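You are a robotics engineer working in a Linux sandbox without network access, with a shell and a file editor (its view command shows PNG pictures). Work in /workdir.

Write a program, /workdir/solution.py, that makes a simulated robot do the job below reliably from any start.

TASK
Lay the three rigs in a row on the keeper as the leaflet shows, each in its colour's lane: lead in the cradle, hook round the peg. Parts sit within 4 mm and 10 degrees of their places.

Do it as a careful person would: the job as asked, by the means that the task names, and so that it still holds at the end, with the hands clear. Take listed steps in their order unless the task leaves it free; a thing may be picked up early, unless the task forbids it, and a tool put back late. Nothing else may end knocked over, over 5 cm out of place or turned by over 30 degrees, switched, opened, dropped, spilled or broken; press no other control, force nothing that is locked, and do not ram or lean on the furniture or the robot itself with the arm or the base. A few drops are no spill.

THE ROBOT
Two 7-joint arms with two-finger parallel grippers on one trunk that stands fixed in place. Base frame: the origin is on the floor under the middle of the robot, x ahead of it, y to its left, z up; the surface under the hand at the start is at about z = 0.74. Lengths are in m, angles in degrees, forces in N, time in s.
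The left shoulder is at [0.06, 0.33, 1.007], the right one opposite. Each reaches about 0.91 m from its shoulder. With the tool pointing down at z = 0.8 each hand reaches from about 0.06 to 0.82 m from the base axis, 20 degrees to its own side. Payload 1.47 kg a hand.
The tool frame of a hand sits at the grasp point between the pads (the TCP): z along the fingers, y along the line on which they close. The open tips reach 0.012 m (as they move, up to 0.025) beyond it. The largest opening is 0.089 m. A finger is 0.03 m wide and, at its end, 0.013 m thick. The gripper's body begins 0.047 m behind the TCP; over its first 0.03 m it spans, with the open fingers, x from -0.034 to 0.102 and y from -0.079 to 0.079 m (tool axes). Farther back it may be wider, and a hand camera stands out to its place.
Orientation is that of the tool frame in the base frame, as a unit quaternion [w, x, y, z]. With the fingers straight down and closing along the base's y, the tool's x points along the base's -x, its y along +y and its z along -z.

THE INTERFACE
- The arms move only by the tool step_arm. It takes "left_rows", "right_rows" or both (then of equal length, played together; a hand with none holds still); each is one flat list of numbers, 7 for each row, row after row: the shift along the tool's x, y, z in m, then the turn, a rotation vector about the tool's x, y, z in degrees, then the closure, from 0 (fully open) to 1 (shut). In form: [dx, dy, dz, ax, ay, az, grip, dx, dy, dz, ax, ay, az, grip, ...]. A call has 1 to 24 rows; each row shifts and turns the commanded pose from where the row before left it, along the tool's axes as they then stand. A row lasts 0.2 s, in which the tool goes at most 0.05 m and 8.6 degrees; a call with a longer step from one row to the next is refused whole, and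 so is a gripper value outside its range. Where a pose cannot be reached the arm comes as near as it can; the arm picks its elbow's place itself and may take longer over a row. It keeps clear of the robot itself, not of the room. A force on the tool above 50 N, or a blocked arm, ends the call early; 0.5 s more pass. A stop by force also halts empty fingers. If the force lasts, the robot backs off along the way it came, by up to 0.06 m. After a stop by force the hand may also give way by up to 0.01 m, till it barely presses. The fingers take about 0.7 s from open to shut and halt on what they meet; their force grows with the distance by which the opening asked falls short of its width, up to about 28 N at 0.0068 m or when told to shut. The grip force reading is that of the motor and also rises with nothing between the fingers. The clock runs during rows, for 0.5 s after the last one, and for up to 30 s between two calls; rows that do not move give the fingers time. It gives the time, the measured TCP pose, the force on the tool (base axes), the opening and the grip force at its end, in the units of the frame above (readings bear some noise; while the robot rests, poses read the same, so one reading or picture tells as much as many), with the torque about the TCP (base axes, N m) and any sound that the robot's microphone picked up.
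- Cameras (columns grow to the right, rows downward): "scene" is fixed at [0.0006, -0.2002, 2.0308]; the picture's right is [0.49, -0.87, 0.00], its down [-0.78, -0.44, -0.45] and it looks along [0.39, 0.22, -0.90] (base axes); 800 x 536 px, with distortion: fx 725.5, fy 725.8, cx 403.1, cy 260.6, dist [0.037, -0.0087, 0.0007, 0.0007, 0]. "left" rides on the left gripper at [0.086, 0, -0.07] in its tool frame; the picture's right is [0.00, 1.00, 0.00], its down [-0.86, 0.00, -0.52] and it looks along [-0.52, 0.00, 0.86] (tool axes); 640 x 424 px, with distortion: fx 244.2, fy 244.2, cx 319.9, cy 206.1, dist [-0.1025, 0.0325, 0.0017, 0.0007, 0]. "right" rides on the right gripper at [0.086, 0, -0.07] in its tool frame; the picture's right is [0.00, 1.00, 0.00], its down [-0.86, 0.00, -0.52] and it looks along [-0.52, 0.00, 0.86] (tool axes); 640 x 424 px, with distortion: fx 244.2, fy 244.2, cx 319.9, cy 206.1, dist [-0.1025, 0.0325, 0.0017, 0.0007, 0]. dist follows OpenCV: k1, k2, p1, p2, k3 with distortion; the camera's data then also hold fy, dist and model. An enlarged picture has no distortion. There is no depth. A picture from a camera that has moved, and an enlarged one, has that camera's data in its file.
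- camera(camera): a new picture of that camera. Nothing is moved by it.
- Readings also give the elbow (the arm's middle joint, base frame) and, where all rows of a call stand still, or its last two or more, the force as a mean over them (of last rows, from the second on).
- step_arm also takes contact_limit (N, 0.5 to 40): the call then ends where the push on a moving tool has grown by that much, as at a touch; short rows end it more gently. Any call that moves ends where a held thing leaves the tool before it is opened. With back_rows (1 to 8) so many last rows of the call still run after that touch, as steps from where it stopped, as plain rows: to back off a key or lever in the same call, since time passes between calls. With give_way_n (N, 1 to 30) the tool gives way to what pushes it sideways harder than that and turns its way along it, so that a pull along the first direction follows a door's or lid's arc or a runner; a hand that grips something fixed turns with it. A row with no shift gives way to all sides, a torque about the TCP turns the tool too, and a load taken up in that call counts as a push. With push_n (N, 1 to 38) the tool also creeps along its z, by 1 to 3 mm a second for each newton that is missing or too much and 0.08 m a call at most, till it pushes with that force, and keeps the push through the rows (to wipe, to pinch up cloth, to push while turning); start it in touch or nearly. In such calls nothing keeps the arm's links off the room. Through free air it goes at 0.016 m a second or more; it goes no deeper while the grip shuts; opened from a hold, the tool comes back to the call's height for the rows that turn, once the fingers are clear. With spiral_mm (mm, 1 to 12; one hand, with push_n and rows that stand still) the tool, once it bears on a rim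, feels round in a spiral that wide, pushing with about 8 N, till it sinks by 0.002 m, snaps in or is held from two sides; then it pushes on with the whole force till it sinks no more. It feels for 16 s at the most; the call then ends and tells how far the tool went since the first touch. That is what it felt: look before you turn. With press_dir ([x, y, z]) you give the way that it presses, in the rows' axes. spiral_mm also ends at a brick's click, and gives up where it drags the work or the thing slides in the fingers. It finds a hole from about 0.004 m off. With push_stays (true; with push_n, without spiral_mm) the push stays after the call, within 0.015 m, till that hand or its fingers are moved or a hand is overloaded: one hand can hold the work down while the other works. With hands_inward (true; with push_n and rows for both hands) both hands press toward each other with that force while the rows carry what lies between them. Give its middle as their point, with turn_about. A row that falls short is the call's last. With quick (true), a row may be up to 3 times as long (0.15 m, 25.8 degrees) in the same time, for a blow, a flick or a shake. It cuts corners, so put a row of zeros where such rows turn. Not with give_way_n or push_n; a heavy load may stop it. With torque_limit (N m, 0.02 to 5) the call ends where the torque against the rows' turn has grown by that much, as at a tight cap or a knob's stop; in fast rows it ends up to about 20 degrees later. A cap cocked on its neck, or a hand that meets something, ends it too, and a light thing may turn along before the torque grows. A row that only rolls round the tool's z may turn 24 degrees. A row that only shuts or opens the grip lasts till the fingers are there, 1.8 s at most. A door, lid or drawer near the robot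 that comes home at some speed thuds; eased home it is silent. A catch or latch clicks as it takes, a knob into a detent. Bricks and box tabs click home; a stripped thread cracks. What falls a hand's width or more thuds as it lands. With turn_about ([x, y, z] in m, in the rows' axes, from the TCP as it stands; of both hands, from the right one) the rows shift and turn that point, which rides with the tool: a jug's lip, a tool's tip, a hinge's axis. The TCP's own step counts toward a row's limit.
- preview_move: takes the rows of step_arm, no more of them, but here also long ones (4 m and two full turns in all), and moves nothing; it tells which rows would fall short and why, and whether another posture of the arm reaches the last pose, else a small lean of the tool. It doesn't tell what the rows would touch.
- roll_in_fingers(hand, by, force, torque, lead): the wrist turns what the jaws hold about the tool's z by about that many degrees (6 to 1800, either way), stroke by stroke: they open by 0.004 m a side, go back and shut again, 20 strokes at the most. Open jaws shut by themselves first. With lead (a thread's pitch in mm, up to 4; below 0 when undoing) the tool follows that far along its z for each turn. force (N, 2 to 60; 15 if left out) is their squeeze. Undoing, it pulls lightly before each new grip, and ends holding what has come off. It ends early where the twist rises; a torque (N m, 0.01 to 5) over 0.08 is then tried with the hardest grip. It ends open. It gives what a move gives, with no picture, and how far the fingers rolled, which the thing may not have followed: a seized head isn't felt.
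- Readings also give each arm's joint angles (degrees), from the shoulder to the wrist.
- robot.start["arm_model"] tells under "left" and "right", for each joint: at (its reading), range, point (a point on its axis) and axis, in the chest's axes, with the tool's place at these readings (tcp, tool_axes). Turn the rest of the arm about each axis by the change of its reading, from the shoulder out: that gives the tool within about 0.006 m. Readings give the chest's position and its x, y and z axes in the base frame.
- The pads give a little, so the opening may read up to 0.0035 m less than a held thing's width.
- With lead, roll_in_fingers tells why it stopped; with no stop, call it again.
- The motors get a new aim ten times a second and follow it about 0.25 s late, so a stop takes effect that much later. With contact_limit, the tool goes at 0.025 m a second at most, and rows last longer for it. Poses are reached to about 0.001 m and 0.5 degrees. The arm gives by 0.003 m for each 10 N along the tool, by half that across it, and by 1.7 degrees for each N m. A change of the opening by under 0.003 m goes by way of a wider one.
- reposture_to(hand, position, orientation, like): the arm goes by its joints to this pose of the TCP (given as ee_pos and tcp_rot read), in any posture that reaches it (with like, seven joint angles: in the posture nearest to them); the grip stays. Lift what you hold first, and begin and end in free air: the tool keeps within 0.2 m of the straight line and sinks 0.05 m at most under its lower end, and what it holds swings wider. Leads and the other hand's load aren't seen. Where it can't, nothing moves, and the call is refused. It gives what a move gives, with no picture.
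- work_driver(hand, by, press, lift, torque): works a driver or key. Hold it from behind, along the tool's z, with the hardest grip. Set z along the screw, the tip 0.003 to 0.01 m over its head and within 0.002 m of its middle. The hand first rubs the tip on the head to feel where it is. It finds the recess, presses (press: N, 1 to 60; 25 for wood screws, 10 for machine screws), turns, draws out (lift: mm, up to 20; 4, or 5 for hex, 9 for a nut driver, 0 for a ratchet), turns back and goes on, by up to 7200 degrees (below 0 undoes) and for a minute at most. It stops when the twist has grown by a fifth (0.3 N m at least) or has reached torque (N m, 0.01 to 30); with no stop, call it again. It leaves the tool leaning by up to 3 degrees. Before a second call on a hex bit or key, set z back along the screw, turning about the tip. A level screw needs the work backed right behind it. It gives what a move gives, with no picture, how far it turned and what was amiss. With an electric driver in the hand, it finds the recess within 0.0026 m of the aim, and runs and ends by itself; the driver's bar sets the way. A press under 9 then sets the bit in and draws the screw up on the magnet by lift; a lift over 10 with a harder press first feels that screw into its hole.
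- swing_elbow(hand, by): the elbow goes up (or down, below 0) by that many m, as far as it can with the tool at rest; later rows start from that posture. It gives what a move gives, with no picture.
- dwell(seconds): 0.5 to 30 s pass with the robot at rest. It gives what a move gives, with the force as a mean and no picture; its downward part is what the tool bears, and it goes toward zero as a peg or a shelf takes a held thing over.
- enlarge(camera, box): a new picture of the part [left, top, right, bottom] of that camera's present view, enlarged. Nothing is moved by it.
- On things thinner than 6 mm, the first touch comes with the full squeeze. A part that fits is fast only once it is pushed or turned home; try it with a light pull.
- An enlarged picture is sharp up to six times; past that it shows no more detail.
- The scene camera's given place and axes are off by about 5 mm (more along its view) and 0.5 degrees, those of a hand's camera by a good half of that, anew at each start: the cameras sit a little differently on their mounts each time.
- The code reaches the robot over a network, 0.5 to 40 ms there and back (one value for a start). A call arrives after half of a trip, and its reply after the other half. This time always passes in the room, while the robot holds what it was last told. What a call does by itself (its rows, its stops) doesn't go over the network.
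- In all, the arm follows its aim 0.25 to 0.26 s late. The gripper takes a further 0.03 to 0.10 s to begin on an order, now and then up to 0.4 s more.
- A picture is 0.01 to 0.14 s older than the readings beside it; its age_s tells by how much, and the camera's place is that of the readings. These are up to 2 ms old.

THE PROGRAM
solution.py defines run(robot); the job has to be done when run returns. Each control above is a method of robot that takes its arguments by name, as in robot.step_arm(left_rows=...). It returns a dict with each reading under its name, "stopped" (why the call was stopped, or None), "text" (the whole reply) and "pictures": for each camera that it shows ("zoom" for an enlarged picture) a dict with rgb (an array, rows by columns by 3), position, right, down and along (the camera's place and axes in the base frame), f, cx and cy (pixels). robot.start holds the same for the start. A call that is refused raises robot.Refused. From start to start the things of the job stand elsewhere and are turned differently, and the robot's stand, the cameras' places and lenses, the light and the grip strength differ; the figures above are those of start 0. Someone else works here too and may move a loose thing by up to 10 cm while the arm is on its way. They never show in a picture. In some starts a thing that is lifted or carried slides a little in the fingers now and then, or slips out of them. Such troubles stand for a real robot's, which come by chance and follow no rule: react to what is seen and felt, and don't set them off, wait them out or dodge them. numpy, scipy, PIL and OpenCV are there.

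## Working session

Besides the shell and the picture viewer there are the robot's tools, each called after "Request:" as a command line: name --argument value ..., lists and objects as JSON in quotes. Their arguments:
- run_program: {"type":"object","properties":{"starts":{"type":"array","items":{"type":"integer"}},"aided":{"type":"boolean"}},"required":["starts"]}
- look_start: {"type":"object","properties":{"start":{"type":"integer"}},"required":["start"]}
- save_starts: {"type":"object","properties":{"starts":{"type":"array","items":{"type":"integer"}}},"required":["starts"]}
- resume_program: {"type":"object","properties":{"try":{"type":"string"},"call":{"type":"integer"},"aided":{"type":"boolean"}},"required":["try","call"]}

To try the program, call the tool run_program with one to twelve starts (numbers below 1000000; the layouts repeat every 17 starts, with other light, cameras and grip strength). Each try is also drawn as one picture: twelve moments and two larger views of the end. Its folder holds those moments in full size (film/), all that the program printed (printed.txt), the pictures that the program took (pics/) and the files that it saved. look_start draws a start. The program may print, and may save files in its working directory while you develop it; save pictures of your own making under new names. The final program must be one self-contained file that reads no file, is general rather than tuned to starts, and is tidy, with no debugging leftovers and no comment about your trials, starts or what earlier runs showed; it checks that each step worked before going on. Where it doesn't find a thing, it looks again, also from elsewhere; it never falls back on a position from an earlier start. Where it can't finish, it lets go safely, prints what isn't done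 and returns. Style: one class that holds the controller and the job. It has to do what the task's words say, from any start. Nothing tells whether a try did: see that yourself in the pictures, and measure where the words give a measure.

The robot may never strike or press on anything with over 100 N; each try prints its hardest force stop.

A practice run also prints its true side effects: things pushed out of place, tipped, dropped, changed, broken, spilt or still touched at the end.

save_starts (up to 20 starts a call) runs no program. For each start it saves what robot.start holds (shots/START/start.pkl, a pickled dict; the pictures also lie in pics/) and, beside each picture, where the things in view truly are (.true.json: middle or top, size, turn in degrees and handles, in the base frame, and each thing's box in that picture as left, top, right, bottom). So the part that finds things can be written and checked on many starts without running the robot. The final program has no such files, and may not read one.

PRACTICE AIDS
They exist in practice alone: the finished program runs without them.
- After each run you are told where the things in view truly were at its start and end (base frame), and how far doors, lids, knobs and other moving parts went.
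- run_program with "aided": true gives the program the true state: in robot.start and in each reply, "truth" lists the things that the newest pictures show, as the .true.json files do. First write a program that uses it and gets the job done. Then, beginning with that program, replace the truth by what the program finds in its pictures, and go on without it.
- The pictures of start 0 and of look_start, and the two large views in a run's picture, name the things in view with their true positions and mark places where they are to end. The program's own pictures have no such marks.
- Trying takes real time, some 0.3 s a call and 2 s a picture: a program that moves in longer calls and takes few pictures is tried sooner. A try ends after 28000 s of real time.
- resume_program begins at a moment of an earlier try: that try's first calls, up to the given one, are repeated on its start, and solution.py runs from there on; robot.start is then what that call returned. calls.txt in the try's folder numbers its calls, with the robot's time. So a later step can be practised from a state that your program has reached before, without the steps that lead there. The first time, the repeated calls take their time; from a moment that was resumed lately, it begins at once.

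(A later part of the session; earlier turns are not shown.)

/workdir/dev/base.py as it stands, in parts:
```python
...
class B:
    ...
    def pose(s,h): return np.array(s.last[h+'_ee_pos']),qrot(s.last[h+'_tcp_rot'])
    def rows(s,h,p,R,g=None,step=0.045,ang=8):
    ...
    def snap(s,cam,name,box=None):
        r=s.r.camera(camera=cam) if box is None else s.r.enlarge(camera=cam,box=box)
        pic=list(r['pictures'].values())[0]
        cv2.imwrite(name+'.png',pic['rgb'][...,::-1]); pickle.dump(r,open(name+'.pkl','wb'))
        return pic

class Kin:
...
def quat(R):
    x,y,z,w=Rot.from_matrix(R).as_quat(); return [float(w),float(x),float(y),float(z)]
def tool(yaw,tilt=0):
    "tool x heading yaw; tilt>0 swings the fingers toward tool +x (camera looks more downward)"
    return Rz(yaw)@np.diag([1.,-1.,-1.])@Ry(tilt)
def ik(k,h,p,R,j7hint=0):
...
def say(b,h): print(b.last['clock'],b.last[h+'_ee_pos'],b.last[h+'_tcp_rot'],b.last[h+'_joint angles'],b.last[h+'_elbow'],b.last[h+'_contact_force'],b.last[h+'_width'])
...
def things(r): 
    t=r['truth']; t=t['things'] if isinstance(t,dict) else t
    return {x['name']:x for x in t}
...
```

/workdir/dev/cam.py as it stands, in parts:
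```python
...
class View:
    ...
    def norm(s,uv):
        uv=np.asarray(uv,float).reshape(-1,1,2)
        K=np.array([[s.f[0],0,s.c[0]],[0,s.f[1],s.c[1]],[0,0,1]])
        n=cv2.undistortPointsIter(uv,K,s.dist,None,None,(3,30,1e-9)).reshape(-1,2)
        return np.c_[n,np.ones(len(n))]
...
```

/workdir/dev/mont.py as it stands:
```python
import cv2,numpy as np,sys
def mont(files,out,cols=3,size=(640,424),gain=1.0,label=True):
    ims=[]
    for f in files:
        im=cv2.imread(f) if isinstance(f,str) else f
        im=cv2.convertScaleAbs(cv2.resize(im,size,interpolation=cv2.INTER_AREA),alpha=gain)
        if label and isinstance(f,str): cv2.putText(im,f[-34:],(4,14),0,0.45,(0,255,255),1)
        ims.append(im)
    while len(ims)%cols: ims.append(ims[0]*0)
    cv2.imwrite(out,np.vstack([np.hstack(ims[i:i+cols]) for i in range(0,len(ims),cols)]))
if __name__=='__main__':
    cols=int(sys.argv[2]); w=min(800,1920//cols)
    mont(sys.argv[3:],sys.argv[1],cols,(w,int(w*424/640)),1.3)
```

View /workdir/pics/a.png

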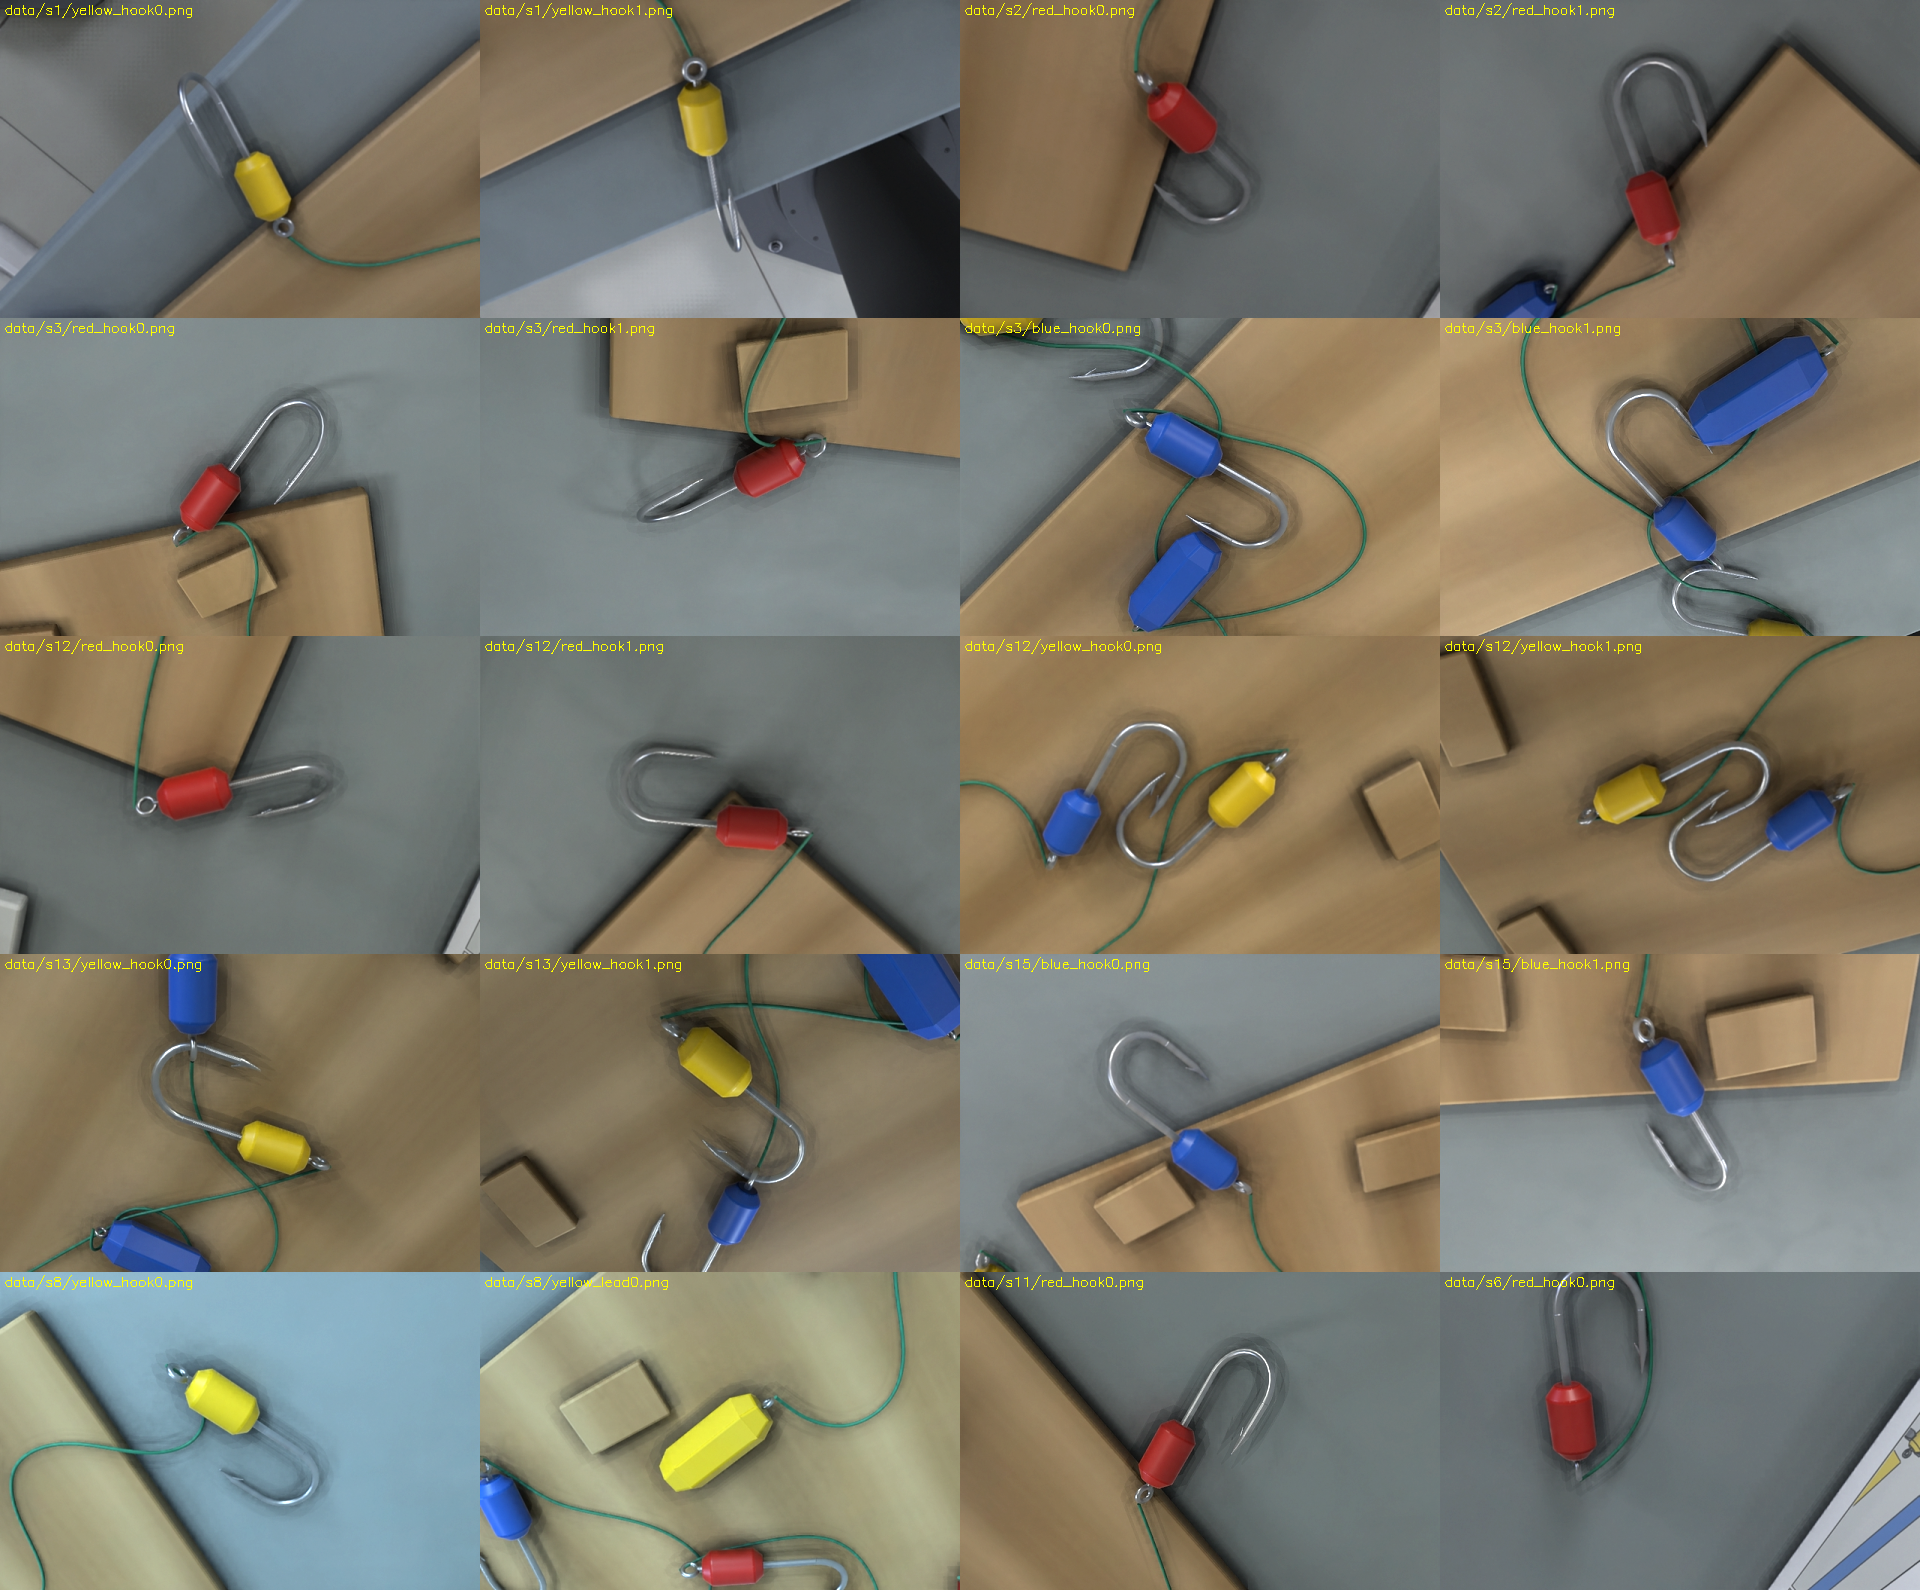

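```bash
cd /workdir; cat >> dev/base.py <<'EOF'
def glide(b,h,p,R=None,g=None,speed=0.12,turn=35,settle=2,**kw):
    p0,R0=b.cmd[h]; R=R0 if R is None else R; p=np.array(p,float)
    rv=Rot.from_matrix(R0.T@R).as_rotvec(degrees=True)
    n=max(2,int(np.ceil(max(np.linalg.norm(p-p0)/speed,np.linalg.norm(rv)/turn)*1.57/0.2)))
    s=(1-np.cos(np.linspace(0,np.pi,n+1)))/2; rows=[]; Rc=R0
    if g is not None: b.grip[h]=g
    for ds in list(np.diff(s))+[0]*settle:
        rows.append(list(Rc.T@(p-p0)*ds)+list(rv*ds)+[b.grip[h]]); Rc=Rc@Rot.from_rotvec(rv*ds,degrees=True).as_matrix()
    b.cmd[h]=(p,R)
    for i in range(0,len(rows),24):
        b.last=b.r.step_arm(**{h+'_rows':[float(v) for r in rows[i:i+24] for v in r]},**kw)
        if b.last['stopped']: print('stopped',b.last['stopped']); b.cmd[h]=b.pose(h); break
def grip(b,h,g):
    b.grip[h]=g; b.last=b.r.step_arm(**{h+'_rows':[0,0,0,0,0,0,g]*1+[0,0,0,0,0,0,g]*2})
def rep(b,h,p,R):
    k=Kin(b.r.start,h); q,e=ik(k,h,p,R)
    b.last=b.r.reposture_to(hand=h,position=[float(v) for v in p],orientation=quat(R),like=[float(v) for v in q]); b.cmd[h]=(np.array(p,float),R)
def truth(b,*names):
    r=b.r.camera(camera='scene'); T=things(r)
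    for n in names:
        t=T.get(n); print('   ',n,t and (t['centre'],t.get('yaw'),t.get('tilt')))
    return T
def bead_of(t):
    a=np.radians(t['yaw']); c=np.array(t['centre'])
    return c+0.0165*np.array([np.cos(a),np.sin(a),0])-0.0093*np.array([-np.sin(a),np.cos(a),0])+[0,0,0.002]
EOF
cat dev/base.py > solution.py; cat >> solution.py <<'EOF'
def run(robot):
    b=B(robot); h='right'; T=things(robot.start); T.update(truth(b))
    rep(b,'left',[0.30,0.52,1.08],tool(0))
    K=np.array(T['rig keeper']['centre'])
    rep(b,h,[0.54,-0.25,0.85],tool(0))
    for g in (0.5,0.8,1.0):
        grip(b,h,g); glide(b,h,[0.54,-0.25,0.775]); glide(b,h,[0.54,-0.25,0.745],speed=0.006,contact_limit=3); say(b,h); print(b.last['text'][:200] if g==0.5 else '')
        glide(b,h,[0.54,-0.25,0.79])
    grip(b,h,0.6)
    t=T['yellow beaded hook']; bead=bead_of(t); R=tool(t['yaw']+180)
    glide(b,h,[0.54,-0.25,0.9])
    rep(b,h,bead+[0,0,0.1],tool(150)); glide(b,h,bead+[0,0,0.1],R); say(b,h)
    b.snap(h,'pre',[200,120,440,280])
    glide(b,h,bead+[0,0,0.020]); grip(b,h,1); say(b,h)
    glide(b,h,bead+[0,0,0.05]); say(b,h); b.snap(h,'held',[160,150,480,362])
    L=np.array(T['yellow lead weight']['centre'])
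    glide(b,h,[L[0],L[1]+0.03,0.90],tool(130)); truth(b,'yellow lead weight','yellow beaded hook')
    glide(b,h,[L[0],L[1]+0.02,1.06],tool(90),speed=0.08); say(b,h); truth(b,'yellow lead weight','yellow beaded hook')
    b.last=robot.dwell(seconds=2); say(b,h); truth(b,'yellow lead weight','yellow beaded hook')
    b.snap(h,'hang')
    lane=K[0]-0.005
    glide(b,h,[lane,K[1]-0.06,1.06],speed=0.08); say(b,h); truth(b,'yellow lead weight')
    b.last=robot.dwell(seconds=2); truth(b,'yellow lead weight')
    glide(b,h,[lane,K[1]-0.05,1.0],speed=0.04);  truth(b,'yellow lead weight')
    glide(b,h,[lane,K[1]+0.03,0.93],speed=0.04);  truth(b,'yellow lead weight')
    glide(b,h,[lane,K[1]+0.05,0.785],speed=0.06);  truth(b,'yellow lead weight','yellow beaded hook'); b.snap(h,'laid')
    grip(b,h,0.6); glide(b,h,[lane,K[1]+0.0,0.88]); b.snap(h,'laid2'); T=truth(b,'yellow lead weight','yellow beaded hook')
    t=T['yellow lead weight']; c=np.array(t['centre']); a=np.radians(t['yaw']); c+=0.0025*np.array([np.cos(a),np.sin(a),0])
    glide(b,h,c+[0,0,0.08],tool(t['yaw']+180)); glide(b,h,c+[0,0,0.022]); grip(b,h,1); say(b,h)
    glide(b,h,c+[0,0,0.06]); b.snap(h,'heldlead',[160,150,480,362]); truth(b,'yellow lead weight')
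    glide(b,h,[lane,K[1]-0.12,0.82],tool(90)); say(b,h)
    glide(b,h,[lane,K[1]-0.12,0.78],speed=0.008,contact_limit=3); say(b,h); truth(b,'yellow lead weight'); b.snap(h,'leaddown',[160,150,480,362])
    glide(b,h,b.cmd[h][0]+[0,0,0.001])
    grip(b,h,0.7); glide(b,h,[lane,K[1]-0.12,0.85]); b.snap(h,'leadin',[200,140,440,300]); T=truth(b,'yellow lead weight','yellow beaded hook')
    t=T['yellow beaded hook']; bead=bead_of(t); R=tool(t['yaw']+180)
    glide(b,h,bead+[0,0,0.09],R,g=0.6); b.snap(h,'pre2'); glide(b,h,bead+[0,0,0.022]); grip(b,h,1); say(b,h)
    glide(b,h,bead+[0,0,0.05]); b.snap(h,'held2',[160,150,480,362])
    glide(b,h,[lane,K[1]+0.102,0.81],tool(90)); b.snap(h,'over',[160,150,480,362])
    glide(b,h,[lane,K[1]+0.102,0.775],speed=0.008,contact_limit=3); say(b,h); b.snap(h,'hookdown',[160,150,480,362]); truth(b,'yellow beaded hook')
    glide(b,h,b.cmd[h][0]+[0,0,0.001])
    grip(b,h,0.75); glide(b,h,[lane,K[1]+0.10,0.85]); b.snap(h,'hookin',[200,140,440,300]); T=truth(b,'yellow lead weight','yellow beaded hook')
    glide(b,h,[lane,K[1]+0.05,0.92]); b.snap(h,'end')
EOF
```

```text
(no output)
```

Request:
run_program --starts '[2]' --aided true

```text
start 2: the program ran to its end; ended at 127 s after 81 calls; force stops 0; side effects: none; picture: runs/007_start2/film.png
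truly, at the start (base frame, m): red beaded hook middle [0.513, -0.115, 0.751], turned 146.0 degrees; red lead weight middle [0.558, 0.07, 0.748], turned -164.0 degrees; yellow beaded hook middle [0.35, 0.03, 0.754], turned -2.0 degrees; yellow lead weight middle [0.357, -0.115, 0.757], turned 31.0 degrees; blue beaded hook middle [0.562, 0.144, 0.745], turned 179.0 degrees; blue lead weight middle [0.525, -0.027, 0.748], turned 74.0 degrees; yellow rig braid middle [0.36, -0.059, 0.75]; blue rig braid middle [0.52, 0.052, 0.743]; rig parts board middle [0.372, 0.002, 0.747], turned -93.0 degrees; red rig braid middle [0.526, -0.002, 0.747]; rig leaflet middle [0.719, -0.201, 0.873], turned -90.0 degrees; rig keeper middle [0.36, -0.38, 0.753], turned -90.0 degrees
truly, at the end (base frame, m): red beaded hook middle [0.513, -0.115, 0.751], turned 145.0 degrees; red lead weight middle [0.558, 0.07, 0.748], turned -164.0 degrees; yellow beaded hook middle [0.364, -0.263, 0.763], turned -98.0 degrees; yellow lead weight middle [0.353, -0.498, 0.76], turned -88.0 degrees; blue beaded hook middle [0.562, 0.144, 0.745], turned 179.0 degrees; blue lead weight middle [0.525, -0.027, 0.748], turned 74.0 degrees; yellow rig braid middle [0.349, -0.385, 0.753]; rig keeper middle [0.36, -0.38, 0.753], turned -90.0 degrees; rig parts board middle [0.372, 0.002, 0.747], turned -93.0 degrees; rig leaflet middle [0.719, -0.201, 0.873], turned -90.0 degrees; red rig braid middle [0.526, -0.002, 0.747]
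yellow beaded hook ([0.365, -0.08, 1.039], -90.0, 15)
56.8 [0.3566, -0.0949, 1.0596] [0.0, 0.706, 0.709, 0.001] [35.3, -19.7, 2.6, 121.5, 0.8, 78.1, -52.5] [0.0182, -0.3538, 1.3045] [0.7, -0.5, -2.0] 0.0135
    yellow lead weight ([0.363, -0.113, 0.81], -59.0, 90)
    yellow beaded hook ([0.365, -0.08, 1.039], -90.0, 15)
65.2 [0.3546, -0.4403, 1.0605] [0.0, 0.706, 0.709, 0.001] [20.9, -38.8, -29.5, 130.3, -18.1, 84.8, -91.4] [-0.0692, -0.4051, 1.2645] [-0.2, -0.4, -1.4] 0.0135
    yellow lead weight ([0.342, -0.483, 0.812], -105.0, 95)
    yellow lead weight ([0.366, -0.435, 0.812], 76.0, 85)
    yellow lead weight ([0.354, -0.432, 0.767], -95.0, 116)
    yellow lead weight ([0.354, -0.426, 0.76], -95.0, 120)
    yellow lead weight ([0.354, -0.426, 0.76], -95.0, 120)
    yellow beaded hook ([0.362, -0.316, 0.765], -90.0, 16)
    yellow lead weight ([0.354, -0.426, 0.76], -95.0, 120)
    yellow beaded hook ([0.363, -0.316, 0.759], -91.0, 16)
90.2 [0.3525, -0.4297, 0.7796] [-0.001, 0.737, 0.676, -0.002] [24.1, -9.0, -46.1, 161.1, -15.1, 26.1, -92.9] [0.0675, -0.3678, 1.3015] [0.0, 1.4, 1.1] 0.0183
    yellow lead weight ([0.353, -0.425, 0.799], -95.0, 120)
93.7 [0.3552, -0.5003, 0.8189] [0.0, 0.709, 0.705, -0.001] [19.8, -13.5, -52.0, 153.8, -18.3, 36.1, -106.1] [0.0395, -0.3811, 1.2973] [-0.9, 0.7, -0.3] 0.0183
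stopped stopped in row 5 (right hand): the force on the tool changed by as much as was asked; the commanded pose now lies on the row's line, as far along as the tool got
100.7 [0.3544, -0.5004, 0.7892] [-0.001, 0.709, 0.705, -0.001] [24.0, -5.6, -55.7, 155.2, -9.9, 28.3, -112.6] [0.0792, -0.3686, 1.299] [0.2, -1.0, 0.1] 0.0183
    yellow lead weight ([0.354, -0.497, 0.77], -90.0, 120)
    yellow lead weight ([0.353, -0.498, 0.76], -88.0, 120)
    yellow beaded hook ([0.363, -0.316, 0.759], -91.0, 16)
111.8 [0.3519, -0.3322, 0.7839] [0.002, 0.71, 0.704, 0.002] [26.9, -12.5, -30.8, 164.9, -14.6, 26.4, -79.7] [0.0545, -0.3636, 1.3054] [0.2, 0.0, 0.9] 0.0135
stopped stopped in row 23 (right hand): the force on the tool changed by as much as was asked; the commanded pose now lies on the row's line, as far along as the tool got
120.1 [0.3546, -0.2768, 0.7875] [-0.002, 0.706, 0.708, 0.002] [32.5, -11.2, -24.6, 163.3, -9.6, 27.2, -73.3] [0.0642, -0.3534, 1.3059] [0.3, 0.1, 0.1] 0.0135
    yellow beaded hook ([0.364, -0.26, 0.763], -90.0, 17)
    yellow lead weight ([0.353, -0.498, 0.76], -88.0, 120)
    yellow beaded hook ([0.364, -0.263, 0.763], -98.0, 27)
```

```bash
cd /workdir; head -22 runs/007_start2/printed.txt | cut -c1-250; cd runs/007_start2; python3 ../../dev/mont.py ../../pics/a.png 4 pre.png held.png hang.png laid.png laid2.png heldlead.png leaddown.png leadin.png pre2.png held2.png over.png hookdown.png hookin.png end.png film/07*.png film/10*.png
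```

```text
stopped stopped in row 19 (right hand): the force on the tool changed by as much as was asked; the commanded pose now lies on the row's line, as far along as the tool got
14.7 [0.5407, -0.2495, 0.7636] [0.0, 1.0, 0.001, 0.001] [9.3, 22.7, 0.2, 124.7, -0.2, 32.5, 9.6] [0.2181, -0.3039, 1.2557] [0.3, -1.0, 0.7] 0.0445
clock: 14.7
left_ee_pos: [0.3003, 0.5197, 1.0804]
left_tcp_rot: [0.0, 1.0, -0.002, -0.001]
left_contact_force: [1.1, -0.2, -0.4]
left_ft_torque: [0.02, 0.01, 0.03]
left_width: 0.0889
left_finger_force
stopped stopped in row 17 (right hand): the force on the tool changed by as much as was asked; the commanded pose now lies on the row's line, as far along as the tool got
22.8 [0.5396, -0.2506, 0.7651] [0.0, 1.0, 0.001, 0.001] [9.2, 22.3, 0.2, 125.0, -0.2, 32.7, 9.6] [0.2174, -0.3066, 1.2575] [0.1, -0.2, -0.7] 0.0177

stopped stopped in row 20 (right hand): the force on the tool changed by as much as was asked; the commanded pose now lies on the row's line, as far along as the tool got
31.5 [0.5399, -0.2496, 0.7644] [0.0, 1.0, 0.001, 0.001] [9.3, 22.4, 0.3, 125.0, -0.3, 32.5, 9.7] [0.2212, -0.3048, 1.2598] [0.0, 0.7, 0.7] 0.0

41.9 [0.3666, 0.0196, 0.8562] [-0.001, 0.018, 1.0, 0.001] [44.4, 7.8, 4.4, 127.2, -0.6, 45.0, -128.7] [0.1251, -0.2606, 1.289] [0.4, 0.4, 0.7] 0.0359
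45.6 [0.3643, 0.0211, 0.7755] [-0.001, 0.018, 1.0, 0.001] [44.2, 17.8, 4.8, 129.8, -2.5, 32.3, -127.1] [0.1563, -0.2329, 1.2671] [0.5, -0.8, -0.5] 0.0135
46.9 [0.3652, 0.0207, 0.8069] [-0.001, 0.018, 1.0, 0.001] [43.5, 13.6, 5.4, 129.2, -1.9, 37.2, -127.6] [0.1425, -0.2451, 1.2797] [0.0, -0.4, -0.1] 0.0135
    yellow lead weight ([0.357, -0.115, 0.757], 31.0, 0)
    yellow beaded hook ([0.355, -0.068, 0.879], -49.0, 13)
54.3 [0.3566, -0.0949, 1.0597] [0.0, 0.706, 0.709, 0.001] [35.3, -19.7, 2.7, 121.4, 0.8, 78.1, -52.5] [0.0182, -0.3538, 1.3045] [0.3, 0.8, -1.5] 0.0135
    yellow lead weight ([0.344, -0.121, 0.811], 173.0, 91)
```

View /workdir/pics/a.png

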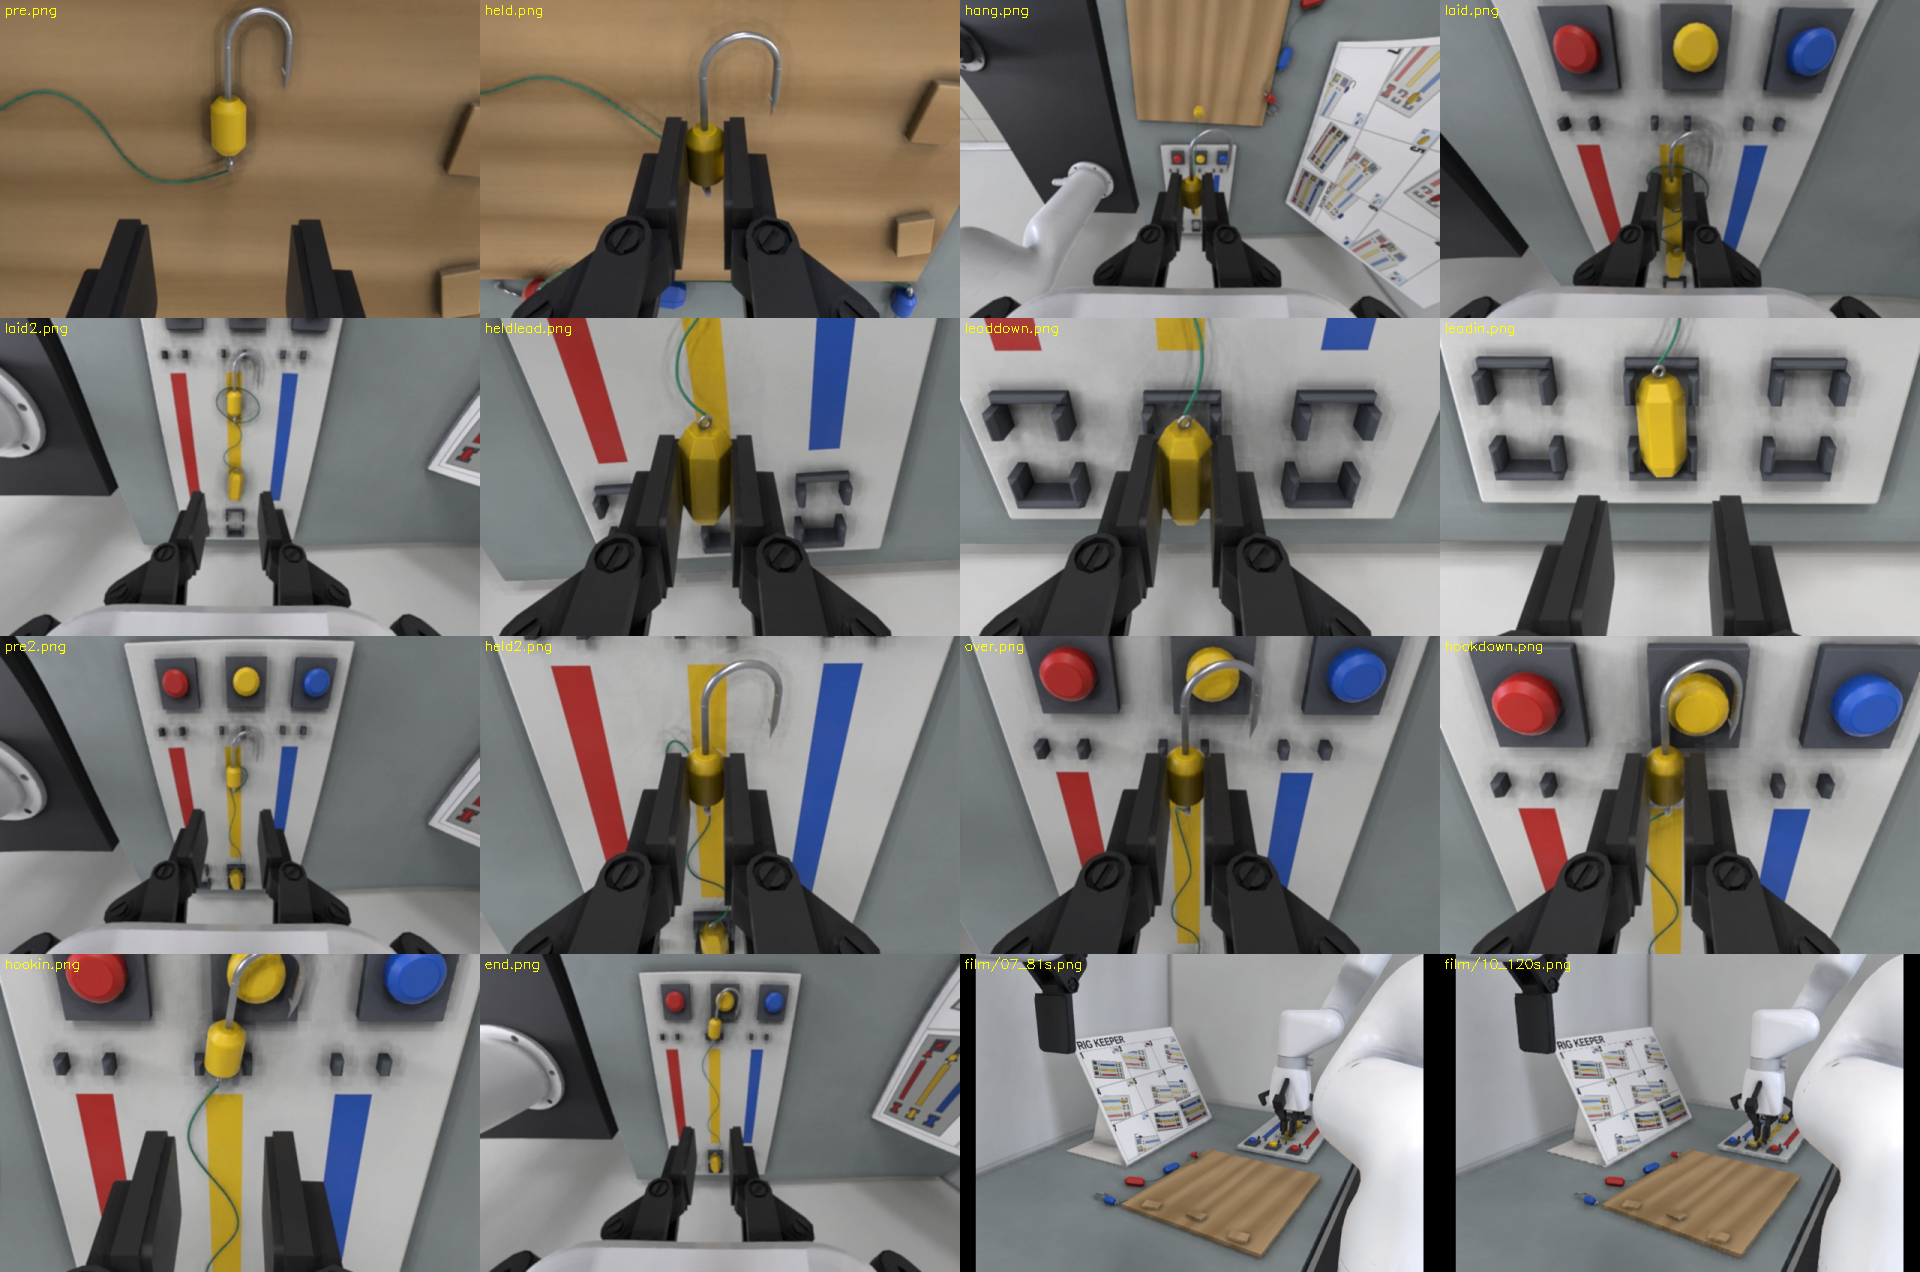

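```bash
cd /workdir; cat > /tmp/c.py <<'EOF'
import sys; sys.path.insert(0,'/workdir/dev')
from cam import *
import matplotlib
EOF
python3 /tmp/c.py 2>&1 | tail -1
cat > /tmp/c.py <<'EOF'
import sys; sys.path.insert(0,'/workdir/dev')
from cam import *
import glob
can=np.zeros((900,900,3),np.uint8)+255
for f in glob.glob('/workdir/data/s*/*_*.png')+glob.glob('/workdir/data/s*/k0.png'):
    im=cv2.GaussianBlur(cv2.imread(f),(0,0),1)[::5,::5].reshape(-1,3); im=im[im.max(1)>35]
    l=np.log(im.astype(float)+8); a=l[:,2]-l[:,1]; b=l[:,1]-l[:,0]
    can[np.clip(550-b*250,0,899).astype(int),np.clip(400+a*250,0,899).astype(int)]=im
for k in np.arange(-1.5,2.1,0.5):
    cv2.line(can,(int(400+k*250),0),(int(400+k*250),899),(0,0,0),1); cv2.line(can,(0,int(550-k*250)),(899,int(550-k*250)),(0,0,0),1)
    cv2.putText(can,str(k),(int(400+k*250),12),0,.4,(0,0,0)); cv2.putText(can,str(k),(2,int(550-k*250)),0,.4,(0,0,0))
cv2.imwrite('/workdir/pics/a.png',can)
EOF
python3 /tmp/c.py
```

```text
ModuleNotFoundError: No module named 'matplotlib'
```

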